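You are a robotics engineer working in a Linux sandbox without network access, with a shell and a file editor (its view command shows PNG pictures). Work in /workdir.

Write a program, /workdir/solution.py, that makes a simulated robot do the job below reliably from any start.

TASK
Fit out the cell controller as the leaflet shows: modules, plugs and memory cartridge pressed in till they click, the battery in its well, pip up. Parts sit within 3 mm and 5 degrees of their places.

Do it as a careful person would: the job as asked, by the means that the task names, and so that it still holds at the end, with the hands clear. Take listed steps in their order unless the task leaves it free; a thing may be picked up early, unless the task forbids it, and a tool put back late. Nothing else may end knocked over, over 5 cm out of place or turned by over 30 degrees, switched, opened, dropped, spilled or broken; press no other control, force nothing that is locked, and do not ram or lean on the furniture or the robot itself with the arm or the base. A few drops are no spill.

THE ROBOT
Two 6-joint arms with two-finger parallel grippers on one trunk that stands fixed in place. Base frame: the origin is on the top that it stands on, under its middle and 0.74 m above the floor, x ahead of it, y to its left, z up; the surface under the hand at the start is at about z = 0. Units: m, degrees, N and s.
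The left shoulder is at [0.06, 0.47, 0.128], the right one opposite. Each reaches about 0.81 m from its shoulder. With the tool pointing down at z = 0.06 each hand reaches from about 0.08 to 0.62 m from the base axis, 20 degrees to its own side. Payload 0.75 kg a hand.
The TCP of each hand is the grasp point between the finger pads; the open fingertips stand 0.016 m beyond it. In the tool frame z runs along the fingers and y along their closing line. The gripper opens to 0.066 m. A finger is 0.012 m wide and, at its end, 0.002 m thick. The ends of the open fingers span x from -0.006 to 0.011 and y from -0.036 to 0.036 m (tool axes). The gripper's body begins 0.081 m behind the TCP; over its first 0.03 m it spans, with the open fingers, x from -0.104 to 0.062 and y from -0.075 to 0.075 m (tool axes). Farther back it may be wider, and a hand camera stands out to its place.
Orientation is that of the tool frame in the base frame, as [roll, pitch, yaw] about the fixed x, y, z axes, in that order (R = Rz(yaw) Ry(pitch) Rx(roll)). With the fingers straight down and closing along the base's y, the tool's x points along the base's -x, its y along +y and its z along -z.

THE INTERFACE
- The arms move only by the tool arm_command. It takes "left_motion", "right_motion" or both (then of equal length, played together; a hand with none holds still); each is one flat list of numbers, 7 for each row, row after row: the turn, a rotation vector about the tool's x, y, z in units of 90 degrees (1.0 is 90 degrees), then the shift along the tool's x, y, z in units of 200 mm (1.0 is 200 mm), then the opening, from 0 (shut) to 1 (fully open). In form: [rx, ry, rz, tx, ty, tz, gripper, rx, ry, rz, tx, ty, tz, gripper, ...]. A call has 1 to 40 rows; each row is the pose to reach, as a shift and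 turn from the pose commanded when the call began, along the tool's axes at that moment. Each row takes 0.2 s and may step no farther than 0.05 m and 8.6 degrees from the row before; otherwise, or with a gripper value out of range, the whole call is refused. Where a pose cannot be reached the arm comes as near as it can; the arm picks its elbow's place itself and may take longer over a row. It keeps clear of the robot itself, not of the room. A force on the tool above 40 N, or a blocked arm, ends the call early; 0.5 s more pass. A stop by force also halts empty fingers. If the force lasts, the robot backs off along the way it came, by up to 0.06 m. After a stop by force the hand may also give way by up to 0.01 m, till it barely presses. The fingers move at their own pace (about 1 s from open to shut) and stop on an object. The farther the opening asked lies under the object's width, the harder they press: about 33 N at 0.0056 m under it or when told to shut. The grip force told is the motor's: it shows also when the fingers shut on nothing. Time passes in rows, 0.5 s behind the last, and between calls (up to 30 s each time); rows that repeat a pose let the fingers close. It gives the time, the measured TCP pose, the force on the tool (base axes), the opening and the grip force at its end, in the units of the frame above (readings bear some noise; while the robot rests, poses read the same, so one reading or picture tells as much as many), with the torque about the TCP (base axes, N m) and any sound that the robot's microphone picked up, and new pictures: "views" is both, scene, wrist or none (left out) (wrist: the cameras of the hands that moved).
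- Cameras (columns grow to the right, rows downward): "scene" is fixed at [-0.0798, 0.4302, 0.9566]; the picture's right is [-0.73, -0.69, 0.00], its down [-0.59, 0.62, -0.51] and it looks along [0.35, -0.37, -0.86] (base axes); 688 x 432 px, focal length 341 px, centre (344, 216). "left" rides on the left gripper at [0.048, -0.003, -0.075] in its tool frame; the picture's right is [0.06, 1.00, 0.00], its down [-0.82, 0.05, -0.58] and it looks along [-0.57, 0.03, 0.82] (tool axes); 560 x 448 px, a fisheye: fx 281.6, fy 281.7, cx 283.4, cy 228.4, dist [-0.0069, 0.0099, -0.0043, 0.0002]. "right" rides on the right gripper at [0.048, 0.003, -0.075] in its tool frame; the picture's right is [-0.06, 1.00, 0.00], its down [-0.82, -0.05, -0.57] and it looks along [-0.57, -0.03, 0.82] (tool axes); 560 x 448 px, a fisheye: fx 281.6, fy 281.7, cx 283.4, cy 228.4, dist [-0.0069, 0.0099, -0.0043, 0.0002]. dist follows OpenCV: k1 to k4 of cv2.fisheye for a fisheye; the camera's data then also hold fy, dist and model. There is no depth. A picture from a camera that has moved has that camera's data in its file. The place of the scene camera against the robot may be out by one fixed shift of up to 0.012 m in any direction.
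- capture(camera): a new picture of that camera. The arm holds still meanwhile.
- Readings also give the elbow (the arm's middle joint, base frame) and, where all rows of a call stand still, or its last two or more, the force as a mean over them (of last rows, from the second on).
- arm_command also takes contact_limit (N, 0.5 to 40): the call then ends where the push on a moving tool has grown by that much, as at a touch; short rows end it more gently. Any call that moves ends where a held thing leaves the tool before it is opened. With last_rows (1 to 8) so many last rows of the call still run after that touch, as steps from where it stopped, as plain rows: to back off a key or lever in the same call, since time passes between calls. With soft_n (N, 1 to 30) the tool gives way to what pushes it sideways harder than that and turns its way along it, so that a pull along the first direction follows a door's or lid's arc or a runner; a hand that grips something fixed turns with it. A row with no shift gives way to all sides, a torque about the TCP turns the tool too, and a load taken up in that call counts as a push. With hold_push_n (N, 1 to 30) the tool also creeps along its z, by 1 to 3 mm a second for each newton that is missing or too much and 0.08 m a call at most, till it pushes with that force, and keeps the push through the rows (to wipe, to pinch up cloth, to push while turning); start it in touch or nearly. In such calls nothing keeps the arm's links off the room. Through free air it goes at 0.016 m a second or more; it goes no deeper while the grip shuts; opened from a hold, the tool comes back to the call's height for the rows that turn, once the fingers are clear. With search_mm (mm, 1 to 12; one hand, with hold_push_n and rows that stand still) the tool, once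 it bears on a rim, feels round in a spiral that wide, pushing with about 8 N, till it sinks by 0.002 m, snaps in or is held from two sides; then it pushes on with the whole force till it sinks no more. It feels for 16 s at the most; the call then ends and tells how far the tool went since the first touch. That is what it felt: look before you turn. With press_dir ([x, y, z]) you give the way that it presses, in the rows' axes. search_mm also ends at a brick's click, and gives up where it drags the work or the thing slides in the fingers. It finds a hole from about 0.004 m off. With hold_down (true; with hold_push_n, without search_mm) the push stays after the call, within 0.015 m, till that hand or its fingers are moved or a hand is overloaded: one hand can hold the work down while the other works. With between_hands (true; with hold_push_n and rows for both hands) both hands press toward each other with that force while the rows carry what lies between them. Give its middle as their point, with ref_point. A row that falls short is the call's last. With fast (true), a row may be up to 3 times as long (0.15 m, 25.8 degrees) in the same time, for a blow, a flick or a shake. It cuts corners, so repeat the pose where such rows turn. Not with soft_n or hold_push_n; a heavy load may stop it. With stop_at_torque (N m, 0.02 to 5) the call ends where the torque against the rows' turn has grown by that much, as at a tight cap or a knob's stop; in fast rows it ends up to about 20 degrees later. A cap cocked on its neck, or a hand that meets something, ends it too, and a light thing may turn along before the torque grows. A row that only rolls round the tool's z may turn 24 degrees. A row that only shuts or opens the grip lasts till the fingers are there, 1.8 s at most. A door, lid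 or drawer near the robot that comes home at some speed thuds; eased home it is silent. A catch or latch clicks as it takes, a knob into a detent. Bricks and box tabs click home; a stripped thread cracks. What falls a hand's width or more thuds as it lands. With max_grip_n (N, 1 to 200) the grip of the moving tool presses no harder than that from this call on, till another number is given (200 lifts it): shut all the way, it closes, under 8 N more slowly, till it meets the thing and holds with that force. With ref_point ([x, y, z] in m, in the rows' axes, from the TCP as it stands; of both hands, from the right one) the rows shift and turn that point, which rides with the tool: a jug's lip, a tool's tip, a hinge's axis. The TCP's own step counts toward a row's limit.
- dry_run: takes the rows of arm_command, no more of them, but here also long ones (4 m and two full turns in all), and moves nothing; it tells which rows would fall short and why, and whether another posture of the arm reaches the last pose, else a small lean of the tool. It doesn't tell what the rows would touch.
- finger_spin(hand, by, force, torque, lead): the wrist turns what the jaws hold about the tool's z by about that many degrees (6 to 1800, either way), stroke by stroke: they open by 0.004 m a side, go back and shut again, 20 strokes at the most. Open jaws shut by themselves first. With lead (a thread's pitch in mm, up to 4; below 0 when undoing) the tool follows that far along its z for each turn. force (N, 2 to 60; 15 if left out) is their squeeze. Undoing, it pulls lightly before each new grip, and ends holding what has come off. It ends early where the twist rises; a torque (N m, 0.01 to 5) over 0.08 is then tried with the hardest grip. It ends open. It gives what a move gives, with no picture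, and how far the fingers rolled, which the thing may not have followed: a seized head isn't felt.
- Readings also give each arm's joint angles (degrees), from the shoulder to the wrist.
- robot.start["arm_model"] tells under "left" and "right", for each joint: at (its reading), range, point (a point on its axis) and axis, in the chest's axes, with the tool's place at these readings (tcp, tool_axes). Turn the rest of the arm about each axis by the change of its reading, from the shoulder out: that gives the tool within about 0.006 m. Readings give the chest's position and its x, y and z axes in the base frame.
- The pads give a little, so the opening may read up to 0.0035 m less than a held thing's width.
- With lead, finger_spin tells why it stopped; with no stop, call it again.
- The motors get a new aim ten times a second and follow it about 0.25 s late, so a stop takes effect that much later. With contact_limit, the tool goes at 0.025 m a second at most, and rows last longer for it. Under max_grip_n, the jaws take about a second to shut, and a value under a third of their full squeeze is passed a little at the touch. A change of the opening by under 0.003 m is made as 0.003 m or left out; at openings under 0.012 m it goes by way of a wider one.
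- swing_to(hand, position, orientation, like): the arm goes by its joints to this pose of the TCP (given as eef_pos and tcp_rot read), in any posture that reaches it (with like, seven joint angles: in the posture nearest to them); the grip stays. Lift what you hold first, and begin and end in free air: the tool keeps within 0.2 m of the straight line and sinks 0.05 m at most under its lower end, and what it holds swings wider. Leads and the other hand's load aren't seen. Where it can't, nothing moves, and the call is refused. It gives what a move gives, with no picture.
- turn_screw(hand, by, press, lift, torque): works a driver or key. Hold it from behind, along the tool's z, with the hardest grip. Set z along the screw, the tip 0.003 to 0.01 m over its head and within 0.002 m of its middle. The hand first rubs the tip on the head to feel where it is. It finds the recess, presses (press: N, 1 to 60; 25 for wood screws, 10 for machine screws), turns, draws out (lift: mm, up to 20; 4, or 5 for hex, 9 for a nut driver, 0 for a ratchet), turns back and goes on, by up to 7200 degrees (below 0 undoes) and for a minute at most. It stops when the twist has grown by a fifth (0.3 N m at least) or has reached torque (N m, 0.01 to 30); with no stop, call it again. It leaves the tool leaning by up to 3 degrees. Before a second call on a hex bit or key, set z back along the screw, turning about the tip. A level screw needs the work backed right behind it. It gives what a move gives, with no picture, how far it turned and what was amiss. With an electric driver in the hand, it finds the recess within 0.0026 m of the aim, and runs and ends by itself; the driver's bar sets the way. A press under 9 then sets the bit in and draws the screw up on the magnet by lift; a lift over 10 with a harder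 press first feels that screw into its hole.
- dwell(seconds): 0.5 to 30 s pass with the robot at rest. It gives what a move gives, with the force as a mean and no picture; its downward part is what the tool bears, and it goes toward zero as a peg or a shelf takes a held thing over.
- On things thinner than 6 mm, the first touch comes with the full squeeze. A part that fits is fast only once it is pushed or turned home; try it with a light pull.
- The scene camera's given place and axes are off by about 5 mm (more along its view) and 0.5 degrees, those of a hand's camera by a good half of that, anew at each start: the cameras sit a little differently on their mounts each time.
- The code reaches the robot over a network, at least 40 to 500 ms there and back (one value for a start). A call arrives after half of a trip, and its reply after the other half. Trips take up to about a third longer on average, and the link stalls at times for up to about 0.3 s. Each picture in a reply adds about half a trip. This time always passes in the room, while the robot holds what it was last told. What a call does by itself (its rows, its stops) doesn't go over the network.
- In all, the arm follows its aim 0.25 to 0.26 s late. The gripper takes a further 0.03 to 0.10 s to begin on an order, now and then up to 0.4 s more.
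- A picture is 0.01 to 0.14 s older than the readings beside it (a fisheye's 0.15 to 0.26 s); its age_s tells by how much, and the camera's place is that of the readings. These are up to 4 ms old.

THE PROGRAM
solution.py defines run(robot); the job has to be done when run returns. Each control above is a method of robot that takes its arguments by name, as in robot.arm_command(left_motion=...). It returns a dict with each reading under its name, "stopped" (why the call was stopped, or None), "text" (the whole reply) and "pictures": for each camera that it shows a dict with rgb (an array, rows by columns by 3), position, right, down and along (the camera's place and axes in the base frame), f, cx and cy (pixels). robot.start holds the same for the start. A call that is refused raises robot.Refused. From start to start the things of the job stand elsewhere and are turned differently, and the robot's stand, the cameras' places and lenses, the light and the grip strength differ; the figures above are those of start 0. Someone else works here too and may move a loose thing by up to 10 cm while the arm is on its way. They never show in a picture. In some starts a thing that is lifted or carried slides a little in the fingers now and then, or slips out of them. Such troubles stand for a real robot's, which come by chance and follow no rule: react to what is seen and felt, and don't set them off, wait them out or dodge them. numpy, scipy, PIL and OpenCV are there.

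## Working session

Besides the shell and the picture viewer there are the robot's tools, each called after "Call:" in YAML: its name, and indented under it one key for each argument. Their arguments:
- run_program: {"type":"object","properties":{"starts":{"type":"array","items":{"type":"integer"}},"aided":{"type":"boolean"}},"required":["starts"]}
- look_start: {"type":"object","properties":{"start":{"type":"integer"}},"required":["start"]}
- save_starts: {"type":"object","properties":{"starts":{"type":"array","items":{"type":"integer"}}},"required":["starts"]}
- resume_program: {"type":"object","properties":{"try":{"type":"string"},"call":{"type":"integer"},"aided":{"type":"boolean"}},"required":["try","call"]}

Start 0 reads:
t: 0.0
left_eef_pos: [0.3033, 0.1815, 0.2678]
left_tcp_rot: [179.4, -0.5, 179.9]
left_force: [0.1, 0.3, -0.7]
left_torque: [-0.04, 0.0, 0.0]
left_grip_width: 0.0661
left_gripper_force: 0.2
left_joint angles: [49.9, 4.6, 0.0, 76.6, 0.0, 99.5, 49.7]
left_elbow: [0.1139, 0.406, 0.4221]
right_eef_pos: [0.3398, -0.0943, 0.2144]
right_tcp_rot: [-179.3, -0.5, -179.7]
right_force: [0.3, -0.1, -0.7]
right_torque: [0.01, -0.02, 0.0]
right_grip_width: 0.0661
right_gripper_force: 0.0
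right_joint angles: [53.3, 23.3, 0.0, 60.1, 0.0, 97.5, 53.0]
right_elbow: [0.164, -0.3309, 0.3801]
chest position: [0.0001, -0.0, 0.1279]
chest axes: [[1.0, 0.0004, 0.0], [-0.0004, 1.0, 0.0], [0.0, 0.0, 1.0]]
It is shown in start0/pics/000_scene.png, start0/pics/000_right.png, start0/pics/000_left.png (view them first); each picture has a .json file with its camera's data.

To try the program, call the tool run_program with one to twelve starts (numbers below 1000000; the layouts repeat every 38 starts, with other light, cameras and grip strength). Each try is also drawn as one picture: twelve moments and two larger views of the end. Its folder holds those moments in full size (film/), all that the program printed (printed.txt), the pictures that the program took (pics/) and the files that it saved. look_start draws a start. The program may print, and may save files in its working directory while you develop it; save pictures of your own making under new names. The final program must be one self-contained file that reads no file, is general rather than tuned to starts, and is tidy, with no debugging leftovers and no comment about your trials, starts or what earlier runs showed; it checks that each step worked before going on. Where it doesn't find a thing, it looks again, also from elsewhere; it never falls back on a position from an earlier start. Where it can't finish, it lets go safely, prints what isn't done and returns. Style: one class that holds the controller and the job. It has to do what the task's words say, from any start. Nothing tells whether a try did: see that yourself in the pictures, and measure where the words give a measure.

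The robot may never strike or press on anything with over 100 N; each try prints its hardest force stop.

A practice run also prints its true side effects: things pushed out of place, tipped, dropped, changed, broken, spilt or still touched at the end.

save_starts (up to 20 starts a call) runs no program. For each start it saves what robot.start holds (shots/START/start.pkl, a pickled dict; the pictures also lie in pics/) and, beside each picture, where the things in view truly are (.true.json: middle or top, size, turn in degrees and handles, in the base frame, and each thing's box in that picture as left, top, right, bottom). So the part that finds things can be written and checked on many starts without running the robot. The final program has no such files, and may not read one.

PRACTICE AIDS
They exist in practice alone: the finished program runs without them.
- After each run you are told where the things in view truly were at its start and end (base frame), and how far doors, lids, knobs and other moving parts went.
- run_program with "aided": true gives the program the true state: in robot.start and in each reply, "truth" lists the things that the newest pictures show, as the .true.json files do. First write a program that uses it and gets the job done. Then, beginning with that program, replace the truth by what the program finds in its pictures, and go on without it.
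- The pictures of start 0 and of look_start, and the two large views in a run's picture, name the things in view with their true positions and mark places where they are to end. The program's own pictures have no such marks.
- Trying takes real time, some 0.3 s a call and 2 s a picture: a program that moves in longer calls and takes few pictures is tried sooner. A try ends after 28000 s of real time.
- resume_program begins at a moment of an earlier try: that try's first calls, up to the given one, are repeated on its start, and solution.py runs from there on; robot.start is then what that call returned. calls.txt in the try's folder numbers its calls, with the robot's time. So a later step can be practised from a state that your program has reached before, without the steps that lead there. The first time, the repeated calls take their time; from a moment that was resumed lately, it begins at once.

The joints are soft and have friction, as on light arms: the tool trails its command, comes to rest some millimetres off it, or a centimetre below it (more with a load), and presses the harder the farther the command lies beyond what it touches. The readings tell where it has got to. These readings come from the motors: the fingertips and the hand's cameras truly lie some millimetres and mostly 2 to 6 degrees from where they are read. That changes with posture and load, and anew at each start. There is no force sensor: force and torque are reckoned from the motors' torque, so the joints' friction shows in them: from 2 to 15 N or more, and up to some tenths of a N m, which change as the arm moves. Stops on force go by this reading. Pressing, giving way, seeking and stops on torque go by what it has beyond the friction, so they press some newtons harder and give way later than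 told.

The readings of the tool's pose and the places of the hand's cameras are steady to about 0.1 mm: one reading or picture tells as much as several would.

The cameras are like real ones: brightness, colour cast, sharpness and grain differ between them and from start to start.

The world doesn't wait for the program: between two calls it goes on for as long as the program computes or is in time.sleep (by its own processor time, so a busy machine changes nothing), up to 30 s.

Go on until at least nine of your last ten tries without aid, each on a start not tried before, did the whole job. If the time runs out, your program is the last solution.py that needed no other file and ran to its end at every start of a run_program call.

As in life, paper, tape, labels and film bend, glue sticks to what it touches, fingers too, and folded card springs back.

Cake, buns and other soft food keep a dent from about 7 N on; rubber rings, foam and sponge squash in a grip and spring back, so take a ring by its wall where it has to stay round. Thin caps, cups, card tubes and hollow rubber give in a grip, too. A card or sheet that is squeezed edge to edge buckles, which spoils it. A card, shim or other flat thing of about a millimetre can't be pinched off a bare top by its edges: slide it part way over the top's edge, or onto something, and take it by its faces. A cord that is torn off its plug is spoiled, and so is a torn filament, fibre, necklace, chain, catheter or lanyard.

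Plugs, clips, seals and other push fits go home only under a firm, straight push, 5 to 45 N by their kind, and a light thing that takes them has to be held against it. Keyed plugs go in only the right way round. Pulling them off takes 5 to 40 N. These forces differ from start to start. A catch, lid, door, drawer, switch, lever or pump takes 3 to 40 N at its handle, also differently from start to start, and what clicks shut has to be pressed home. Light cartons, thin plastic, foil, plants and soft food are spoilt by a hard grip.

```bash
cd /workdir; ls -laR . | head -50; cat start0/pics/*.json; nproc; free -g; python3 -V
```

```text
.:
total 16
drwxr-xr-x  4 agent agent 4096 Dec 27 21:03 .
drwxr-xr-x 22 root  root  4096 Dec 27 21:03 ..
drwxr-xr-x  2 agent agent 4096 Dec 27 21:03 pics
drwxr-xr-x  3 agent agent 4096 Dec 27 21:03 start0

./pics:
total 8
drwxr-xr-x 2 agent agent 4096 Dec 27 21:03 .
drwxr-xr-x 4 agent agent 4096 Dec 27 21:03 ..

./start0:
total 12
drwxr-xr-x 3 agent agent 4096 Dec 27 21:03 .
drwxr-xr-x 4 agent agent 4096 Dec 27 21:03 ..
drwxr-xr-x 2 agent agent 4096 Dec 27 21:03 pics

./start0/pics:
total 1212
drwxr-xr-x 2 agent agent   4096 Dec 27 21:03 .
drwxr-xr-x 3 agent agent   4096 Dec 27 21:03 ..
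-rw-r--r-- 1 agent agent    275 Jan  1  1970 000_left.json
-rw-r--r-- 1 agent agent 366407 Jan  1  1970 000_left.png
-rw-r--r-- 1 agent agent    277 Jan  1  1970 000_right.json
-rw-r--r-- 1 agent agent 377132 Jan  1  1970 000_right.png
-rw-r--r-- 1 agent agent    197 Jan  1  1970 000_scene.json
-rw-r--r-- 1 agent agent 469943 Jan  1  1970 000_scene.png
{"position": [0.2561, 0.1789, 0.3436], "right": [-0.0577, 0.9983, 0.0123], "down": [0.8215, 0.0405, 0.5687], "along": [0.5672, 0.0429, -0.8225], "f": 281.6, "cx": 283.4, "cy": 228.4, "fy": 281.7, "dist": [-0.0069, 0.0099, -0.0043, 0.0002], "model": "fisheye", "age_s": 0.172}{"position": [0.2923, -0.091, 0.2903], "right": [0.0549, 0.9984, -0.0121], "down": [0.8217, -0.0382, 0.5687], "along": [0.5674, -0.0412, -0.8225], "f": 281.6, "cx": 283.4, "cy": 228.4, "fy": 281.7, "dist": [-0.0069, 0.0099, -0.0043, 0.0002], "model": "fisheye", "age_s": 0.194}{"position": [-0.0798, 0.4302, 0.9566], "right": [-0.726, -0.6877, 0.0], "down": [-0.5917, 0.6246, -0.5097], "along": [0.3506, -0.37, -0.8603], "f": 341.0, "cx": 344.0, "cy": 216.0, "age_s": 0.028}2
               total        used        free      shared  buff/cache   available
Mem:               3           0           3           0           0           3
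Swap:              0           0           0
Python 3.13.15
```

View /workdir/start0/pics/000_scene.png

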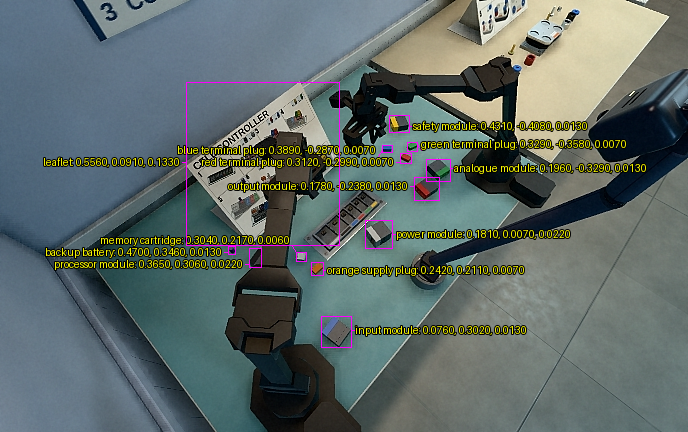

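View /workdir/start0/pics/000_right.png

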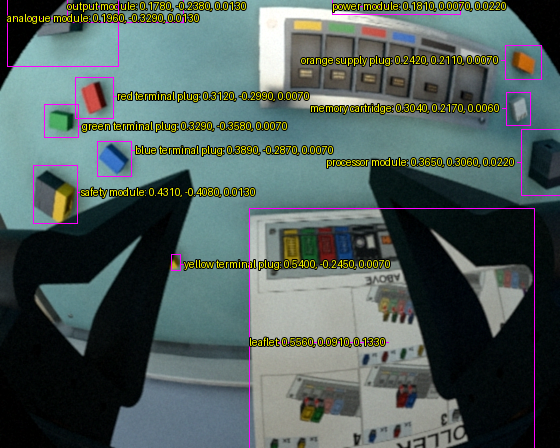

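View /workdir/start0/pics/000_left.png

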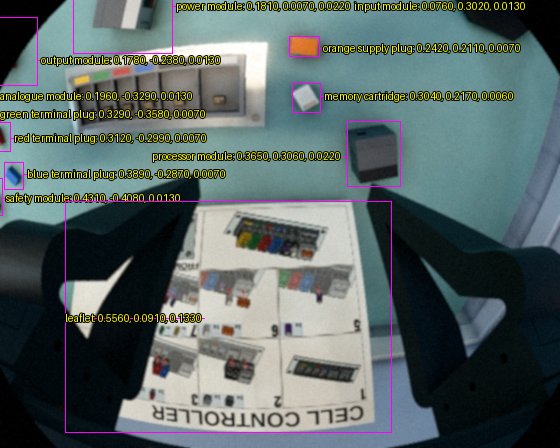

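Call:
save_starts:
  starts: [0,1,2,3,4,5,6,7,8,9,10,11,12,13,14,15,16,17,18,19]

```text
shots/0: start.pkl, pics/000_scene.true.json, pics/000_right.true.json, pics/000_left.true.json
shots/1: start.pkl, pics/000_scene.true.json, pics/000_right.true.json, pics/000_left.true.json
shots/2: start.pkl, pics/000_scene.true.json, pics/000_right.true.json, pics/000_left.true.json
shots/3: start.pkl, pics/000_scene.true.json, pics/000_right.true.json, pics/000_left.true.json
shots/4: start.pkl, pics/000_scene.true.json, pics/000_right.true.json, pics/000_left.true.json
shots/5: start.pkl, pics/000_scene.true.json, pics/000_right.true.json, pics/000_left.true.json
shots/6: start.pkl, pics/000_scene.true.json, pics/000_right.true.json, pics/000_left.true.json
shots/7: start.pkl, pics/000_scene.true.json, pics/000_right.true.json, pics/000_left.true.json
shots/8: start.pkl, pics/000_scene.true.json, pics/000_right.true.json, pics/000_left.true.json
shots/9: start.pkl, pics/000_scene.true.json, pics/000_right.true.json, pics/000_left.true.json
shots/10: start.pkl, pics/000_scene.true.json, pics/000_right.true.json, pics/000_left.true.json
shots/11: start.pkl, pics/000_scene.true.json, pics/000_right.true.json, pics/000_left.true.json
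shots/12: start.pkl, pics/000_scene.true.json, pics/000_right.true.json, pics/000_left.true.json
shots/13: start.pkl, pics/000_scene.true.json, pics/000_right.true.json, pics/000_left.true.json
shots/14: start.pkl, pics/000_scene.true.json, pics/000_right.true.json, pics/000_left.true.json
shots/15: start.pkl, pics/000_scene.true.json, pics/000_right.true.json, pics/000_left.true.json
shots/16: start.pkl, pics/000_scene.true.json, pics/000_right.true.json, pics/000_left.true.json
shots/17: start.pkl, pics/000_scene.true.json, pics/000_right.true.json, pics/000_left.true.json
shots/18: start.pkl, pics/000_scene.true.json, pics/000_right.true.json, pics/000_left.true.json
shots/19: start.pkl, pics/000_scene.true.json, pics/000_right.true.json, pics/000_left.true.json
```

Call:
look_start:
  start: 1

```text
t: 0.0
left_eef_pos: [0.3042, 0.1807, 0.2852]
left_tcp_rot: [179.5, -0.5, 179.9]
left_force: [0.1, 0.4, -0.1]
left_torque: [-0.02, -0.03, 0.02]
left_grip_width: 0.0659
left_gripper_force: 0.0
left_joint angles: [49.8, 5.5, 0.0, 72.2, 0.1, 103.0, 49.6]
left_elbow: [0.117, 0.403, 0.4211]
right_eef_pos: [0.3301, -0.1238, 0.2145]
right_tcp_rot: [-179.3, -0.5, -179.7]
right_force: [0.4, 0.1, -0.2]
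right_torque: [-0.02, -0.01, 0.04]
right_grip_width: 0.0659
right_gripper_force: 0.0
right_joint angles: [52.0, 16.6, 0.0, 70.4, 0.0, 93.9, 51.7]
right_elbow: [0.148, -0.3581, 0.3989]
chest position: [-0.0, 0.0, 0.128]
chest axes: [[1.0, 0.0, 0.0], [0.0, 1.0, 0.0], [0.0, 0.0, 1.0]]
pictures: runs/002_start1/pics/000_scene.png, runs/002_start1/pics/000_right.png, runs/002_start1/pics/000_left.png
```

Call:
save_starts:
  starts: [20,21,22,23,24,25,26,27,28,29,30,31,32,33,34,35,36,37,38,39]

```text
shots/20: start.pkl, pics/000_scene.true.json, pics/000_right.true.json, pics/000_left.true.json
shots/21: start.pkl, pics/000_scene.true.json, pics/000_right.true.json, pics/000_left.true.json
shots/22: start.pkl, pics/000_scene.true.json, pics/000_right.true.json, pics/000_left.true.json
shots/23: start.pkl, pics/000_scene.true.json, pics/000_right.true.json, pics/000_left.true.json
shots/24: start.pkl, pics/000_scene.true.json, pics/000_right.true.json, pics/000_left.true.json
shots/25: start.pkl, pics/000_scene.true.json, pics/000_right.true.json, pics/000_left.true.json
shots/26: start.pkl, pics/000_scene.true.json, pics/000_right.true.json, pics/000_left.true.json
shots/27: start.pkl, pics/000_scene.true.json, pics/000_right.true.json, pics/000_left.true.json
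shots/28: start.pkl, pics/000_scene.true.json, pics/000_right.true.json, pics/000_left.true.json
shots/29: start.pkl, pics/000_scene.true.json, pics/000_right.true.json, pics/000_left.true.json
shots/30: start.pkl, pics/000_scene.true.json, pics/000_right.true.json, pics/000_left.true.json
shots/31: start.pkl, pics/000_scene.true.json, pics/000_right.true.json, pics/000_left.true.json
shots/32: start.pkl, pics/000_scene.true.json, pics/000_right.true.json, pics/000_left.true.json
shots/33: start.pkl, pics/000_scene.true.json, pics/000_right.true.json, pics/000_left.true.json
shots/34: start.pkl, pics/000_scene.true.json, pics/000_right.true.json, pics/000_left.true.json
shots/35: start.pkl, pics/000_scene.true.json, pics/000_right.true.json, pics/000_left.true.json
shots/36: start.pkl, pics/000_scene.true.json, pics/000_right.true.json, pics/000_left.true.json
shots/37: start.pkl, pics/000_scene.true.json, pics/000_right.true.json, pics/000_left.true.json
shots/38: start.pkl, pics/000_scene.true.json, pics/000_right.true.json, pics/000_left.true.json
shots/39: start.pkl, pics/000_scene.true.json, pics/000_right.true.json, pics/000_left.true.json
```

```bash
cd /workdir; ls shots/0 shots/0/pics; cat shots/0/pics/000_scene.true.json; echo; cat shots/0/pics/000_right.true.json; python3 -c "
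import pickle
d=pickle.load(open('shots/0/start.pkl','rb'))
for k,v in d.items():
    if k=='pictures':
        for c,p in v.items(): print(c,{a:(b.shape if hasattr(b,'shape') else b) for a,b in p.items()})
    else: print(k,repr(v))
"; pip list 2>/dev/null; which gcc g++ cc clang
```

```text
shots/0:
pics
start.pkl

shots/0/pics:
000_left.json
000_left.png
000_left.true.json
000_right.json
000_right.png
000_right.true.json
000_scene.json
000_scene.png
000_scene.true.json
{"time_s": 0.0, "things": [{"name": "backup battery", "centre": [0.47, 0.346, 0.013], "size": [0.014, 0.014, 0.025], "yaw": 126.0, "tilt": 0, "foot_top_z": [0.0, 0.025], "box": [228, 246, 235, 254]}, {"name": "power module", "centre": [0.181, 0.007, 0.022], "size": [0.044, 0.052, 0.058], "yaw": -87.0, "tilt": 90, "foot_top_z": [0.0, 0.044], "box": [365, 220, 392, 248]}, {"name": "processor module", "centre": [0.365, 0.306, 0.022], "size": [0.044, 0.052, 0.058], "yaw": -152.0, "tilt": 90, "foot_top_z": [0.0, 0.044], "box": [249, 248, 261, 267]}, {"name": "input module", "centre": [0.076, 0.302, 0.013], "size": [0.026, 0.052, 0.058], "yaw": -165.0, "tilt": 90, "foot_top_z": [0.0, 0.026], "box": [321, 316, 351, 347]}, {"name": "output module", "centre": [0.178, -0.238, 0.013], "size": [0.026, 0.052, 0.058], "yaw": -92.0, "tilt": 90, "foot_top_z": [0.0, 0.026], "box": [414, 177, 439, 200]}, {"name": "analogue module", "centre": [0.196, -0.329, 0.013], "size": [0.026, 0.052, 0.058], "yaw": 157.0, "tilt": 90, "foot_top_z": [0.0, 0.026], "box": [426, 159, 450, 181]}, {"name": "safety module", "centre": [0.431, -0.408, 0.013], "size": [0.026, 0.052, 0.058], "yaw": -116.0, "tilt": 90, "foot_top_z": [0.0, 0.026], "box": [389, 115, 409, 132]}, {"name": "blue terminal plug", "centre": [0.389, -0.287, 0.007], "size":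 [0.014, 0.032, 0.02], "yaw": 132.0, "tilt": 90, "foot_top_z": [0.0, 0.014], "box": [382, 145, 392, 152]}, {"name": "red terminal plug", "centre": [0.312, -0.299, 0.007], "size": [0.014, 0.032, 0.02], "yaw": 101.0, "tilt": 90, "foot_top_z": [0.0, 0.014], "box": [400, 153, 411, 163]}, {"name": "green terminal plug", "centre": [0.329, -0.358, 0.007], "size": [0.014, 0.032, 0.02], "yaw": 161.0, "tilt": 90, "foot_top_z": [0.0, 0.014], "box": [407, 142, 417, 151]}, {"name": "yellow terminal plug", "centre": [0.54, -0.245, 0.007], "size": [0.014, 0.032, 0.02], "yaw": 106.0, "tilt": 90, "foot_top_z": [0.0, 0.014]}, {"name": "orange supply plug", "centre": [0.242, 0.211, 0.007], "size": [0.03, 0.014, 0.02], "yaw": 87.0, "tilt": 90, "foot_top_z": [0.0, 0.014], "box": [311, 262, 323, 275]}, {"name": "memory cartridge", "centre": [0.304, 0.217, 0.006], "size": [0.012, 0.022, 0.026], "yaw": 34.0, "tilt": 90, "foot_top_z": [0.0, 0.012], "box": [296, 252, 306, 261]}, {"name": "leaflet", "centre": [0.556, 0.091, 0.133], "size": [0.42, 0.193, 0.265], "yaw": -86.0, "tilt": 0, "foot_top_z": [0.0, 0.265], "box": [186, 82, 339, 245]}]}
{"time_s": 0.0, "things": [{"name": "backup battery", "centre": [0.47, 0.346, 0.013], "size": [0.014, 0.014, 0.025], "yaw": 126.0, "tilt": 0, "foot_top_z": [0.0, 0.025]}, {"name": "power module", "centre": [0.181, 0.007, 0.022], "size": [0.044, 0.052, 0.058], "yaw": -87.0, "tilt": 90, "foot_top_z": [0.0, 0.044], "box": [332, -85, 460, 14]}, {"name": "processor module", "centre": [0.365, 0.306, 0.022], "size": [0.044, 0.052, 0.058], "yaw": -152.0, "tilt": 90, "foot_top_z": [0.0, 0.044], "box": [521, 129, 577, 195]}, {"name": "input module", "centre": [0.076, 0.302, 0.013], "size": [0.026, 0.052, 0.058], "yaw": -165.0, "tilt": 90, "foot_top_z": [0.0, 0.026]}, {"name":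 "output module", "centre": [0.178, -0.238, 0.013], "size": [0.026, 0.052, 0.058], "yaw": -92.0, "tilt": 90, "foot_top_z": [0.0, 0.026], "box": [67, -74, 183, 22]}, {"name": "analogue module", "centre": [0.196, -0.329, 0.013], "size": [0.026, 0.052, 0.058], "yaw": 157.0, "tilt": 90, "foot_top_z": [0.0, 0.026], "box": [7, -46, 118, 66]}, {"name": "safety module", "centre": [0.431, -0.408, 0.013], "size": [0.026, 0.052, 0.058], "yaw": -116.0, "tilt": 90, "foot_top_z": [0.0, 0.026], "box": [33, 165, 77, 223]}, {"name": "blue terminal plug", "centre": [0.389, -0.287, 0.007], "size": [0.014, 0.032, 0.02], "yaw": 132.0, "tilt": 90, "foot_top_z": [0.0, 0.014], "box": [97, 141, 131, 176]}, {"name": "red terminal plug", "centre": [0.312, -0.299, 0.007], "size": [0.014, 0.032, 0.02], "yaw": 101.0, "tilt": 90, "foot_top_z": [0.0, 0.014], "box": [75, 77, 113, 118]}, {"name": "green terminal plug", "centre": [0.329, -0.358, 0.007], "size": [0.014, 0.032, 0.02], "yaw": 161.0, "tilt": 90, "foot_top_z": [0.0, 0.014], "box": [44, 104, 78, 137]}, {"name": "yellow terminal plug", "centre": [0.54, -0.245, 0.007], "size": [0.014, 0.032, 0.02], "yaw": 106.0, "tilt": 90, "foot_top_z": [0.0, 0.014], "box": [171, 254, 180, 270]}, {"name": "orange supply plug", "centre": [0.242, 0.211, 0.007], "size": [0.03, 0.014, 0.02], "yaw": 87.0, "tilt": 90, "foot_top_z": [0.0, 0.014], "box": [505, 45, 541, 79]}, {"name": "memory cartridge", "centre": [0.304, 0.217, 0.006], "size": [0.012, 0.022, 0.026], "yaw": 34.0, "tilt": 90, "foot_top_z": [0.0, 0.012], "box": [506, 92, 530, 125]}, {"name": "leaflet", "centre": [0.556, 0.091, 0.133], "size": [0.42, 0.193, 0.265], "yaw": -86.0, "tilt": 0, "foot_top_z": [0.0, 0.265], "box": [249, 208, 534, 472]}]}stopped None
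text 't: 0.0\nleft_eef_pos: [0.3033, 0.1815, 0.2678]\nleft_tcp_rot: [179.4, -0.5, 179.9]\nleft_force: [0.1, 0.3, -0.7]\nleft_torque: [-0.04, 0.0, 0.0]\nleft_grip_width: 0.0661\nleft_gripper_force: 0.2\nleft_joint angles: [49.9, 4.6, 0.0, 76.6, 0.0, 99.5, 49.7]\nleft_elbow: [0.1139, 0.406, 0.4221]\nright_eef_pos: [0.3398, -0.0943, 0.2144]\nright_tcp_rot: [-179.3, -0.5, -179.7]\nright_force: [0.3, -0.1, -0.7]\nright_torque: [0.01, -0.02, 0.0]\nright_grip_width: 0.0661\nright_gripper_force: 0.0\nright_joint angles: [53.3, 23.3, 0.0, 60.1, 0.0, 97.5, 53.0]\nright_elbow: [0.164, -0.3309, 0.3801]\nchest position: [0.0001, -0.0, 0.1279]\nchest axes: [[1.0, 0.0004, 0.0], [-0.0004, 1.0, 0.0], [0.0, 0.0, 1.0]]'
t 0.0
left_eef_pos [0.3033, 0.1815, 0.2678]
left_tcp_rot [179.4, -0.5, 179.9]
left_force [0.1, 0.3, -0.7]
left_torque [-0.04, 0.0, 0.0]
left_grip_width 0.0661
left_gripper_force 0.2
left_joint angles [49.9, 4.6, 0.0, 76.6, 0.0, 99.5, 49.7]
left_elbow [0.1139, 0.406, 0.4221]
right_eef_pos [0.3398, -0.0943, 0.2144]
right_tcp_rot [-179.3, -0.5, -179.7]
right_force [0.3, -0.1, -0.7]
right_torque [0.01, -0.02, 0.0]
right_grip_width 0.0661
right_gripper_force 0.0
right_joint angles [53.3, 23.3, 0.0, 60.1, 0.0, 97.5, 53.0]
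right_elbow [0.164, -0.3309, 0.3801]
chest position [0.0001, -0.0, 0.1279]
chest axes [[1.0, 0.0004, 0.0], [-0.0004, 1.0, 0.0], [0.0, 0.0, 1.0]]
scene {'position': (3,), 'right': (3,), 'down': (3,), 'along': (3,), 'f': 341.0, 'cx': 344.0, 'cy': 216.0, 'age_s': 0.028, 'rgb': (432, 688, 3)}
right {'position': (3,), 'right': (3,), 'down': (3,), 'along': (3,), 'f': 281.6, 'cx': 283.4, 'cy': 228.4, 'fy': 281.7, 'dist': (4,), 'model': 'fisheye', 'age_s': 0.194, 'rgb': (448, 560, 3)}
left {'position': (3,), 'right': (3,), 'down': (3,), 'along': (3,), 'f': 281.6, 'cx': 283.4, 'cy': 228.4, 'fy': 281.7, 'dist': (4,), 'model': 'fisheye', 'age_s': 0.172, 'rgb': (448, 560, 3)}
arm_model {'left': {'at': [49.87, 4.65, 0.0, 76.65, 0.0, 99.53, 49.67], 'range': [[-175.0, 175.0], [-104.0, 70.0], [0.0, 0.0], [2.0, 178.0], [-175.0, 175.0], [-105.0, 126.0], [-175.0, 175.0]], 'point': [[0.06, 0.47, -0.048], [0.06, 0.47, 0.0], [0.06, 0.47, 0.0], [0.1139, 0.406, 0.2942], [0.2414, 0.2549, 0.3245], [0.3051, 0.1793, 0.3396], [0.3041, 0.1805, 0.2349]], 'axis': [[0.0, 0.0, -1.0], [0.7645, 0.6446, 0.0], [0.0, 0.0, 0.0], [0.7645, 0.6446, 0.0], [-0.6371, 0.7557, -0.1514], [0.7645, 0.6446, 0.0], [0.0093, -0.011, 0.9999]], 'slides': [False, False, False, False, False, False, False], 'tcp': [0.3033, 0.1815, 0.1399], 'tool_axes': [[-1.0, 0.0026, 0.0085], [0.0027, 0.9999, 0.011], [-0.0085, 0.011, -0.9999]]}, 'right': {'at': [53.31, 23.32, 0.0, 60.12, 0.01, 97.47, 53.01], 'range': [[-175.0, 175.0], [-104.0, 70.0], [0.0, 0.0], [2.0, 178.0], [-175.0, 175.0], [-105.0, 126.0], [-175.0, 175.0]], 'point': [[0.06, -0.47, -0.048], [0.06, -0.47, 0.0], [0.06, -0.47, 0.0], [0.1636, -0.3309, 0.252], [0.2824, -0.1716, 0.2748], [0.3417, -0.092, 0.2862], [0.3407, -0.0933, 0.1815]], 'axis': [[0.0, 0.0, 1.0], [-0.8018, 0.5975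, 0.0], [0.0, 0.0, 0.0], [-0.8018, 0.5975, 0.0], [0.5936, 0.7966, 0.1143], [-0.8019, 0.5975, 0.0002], [-0.0097, -0.0126, -0.9999]], 'slides': [False, False, False, False, False, False, False], 'tcp': [0.3399, -0.0945, 0.0865], 'tool_axes': [[-1.0, -0.0043, 0.0089], [-0.0044, 0.9999, -0.0125], [-0.0089, -0.0126, -0.9999]]}}which: no gcc in (/usr/local/sbin:/usr/local/bin:/usr/sbin:/usr/bin:/sbin:/bin)
which: no g++ in (/usr/local/sbin:/usr/local/bin:/usr/sbin:/usr/bin:/sbin:/bin)
which: no cc in (/usr/local/sbin:/usr/local/bin:/usr/sbin:/usr/bin:/sbin:/bin)
which: no clang in (/usr/local/sbin:/usr/local/bin:/usr/sbin:/usr/bin:/sbin:/bin)
```

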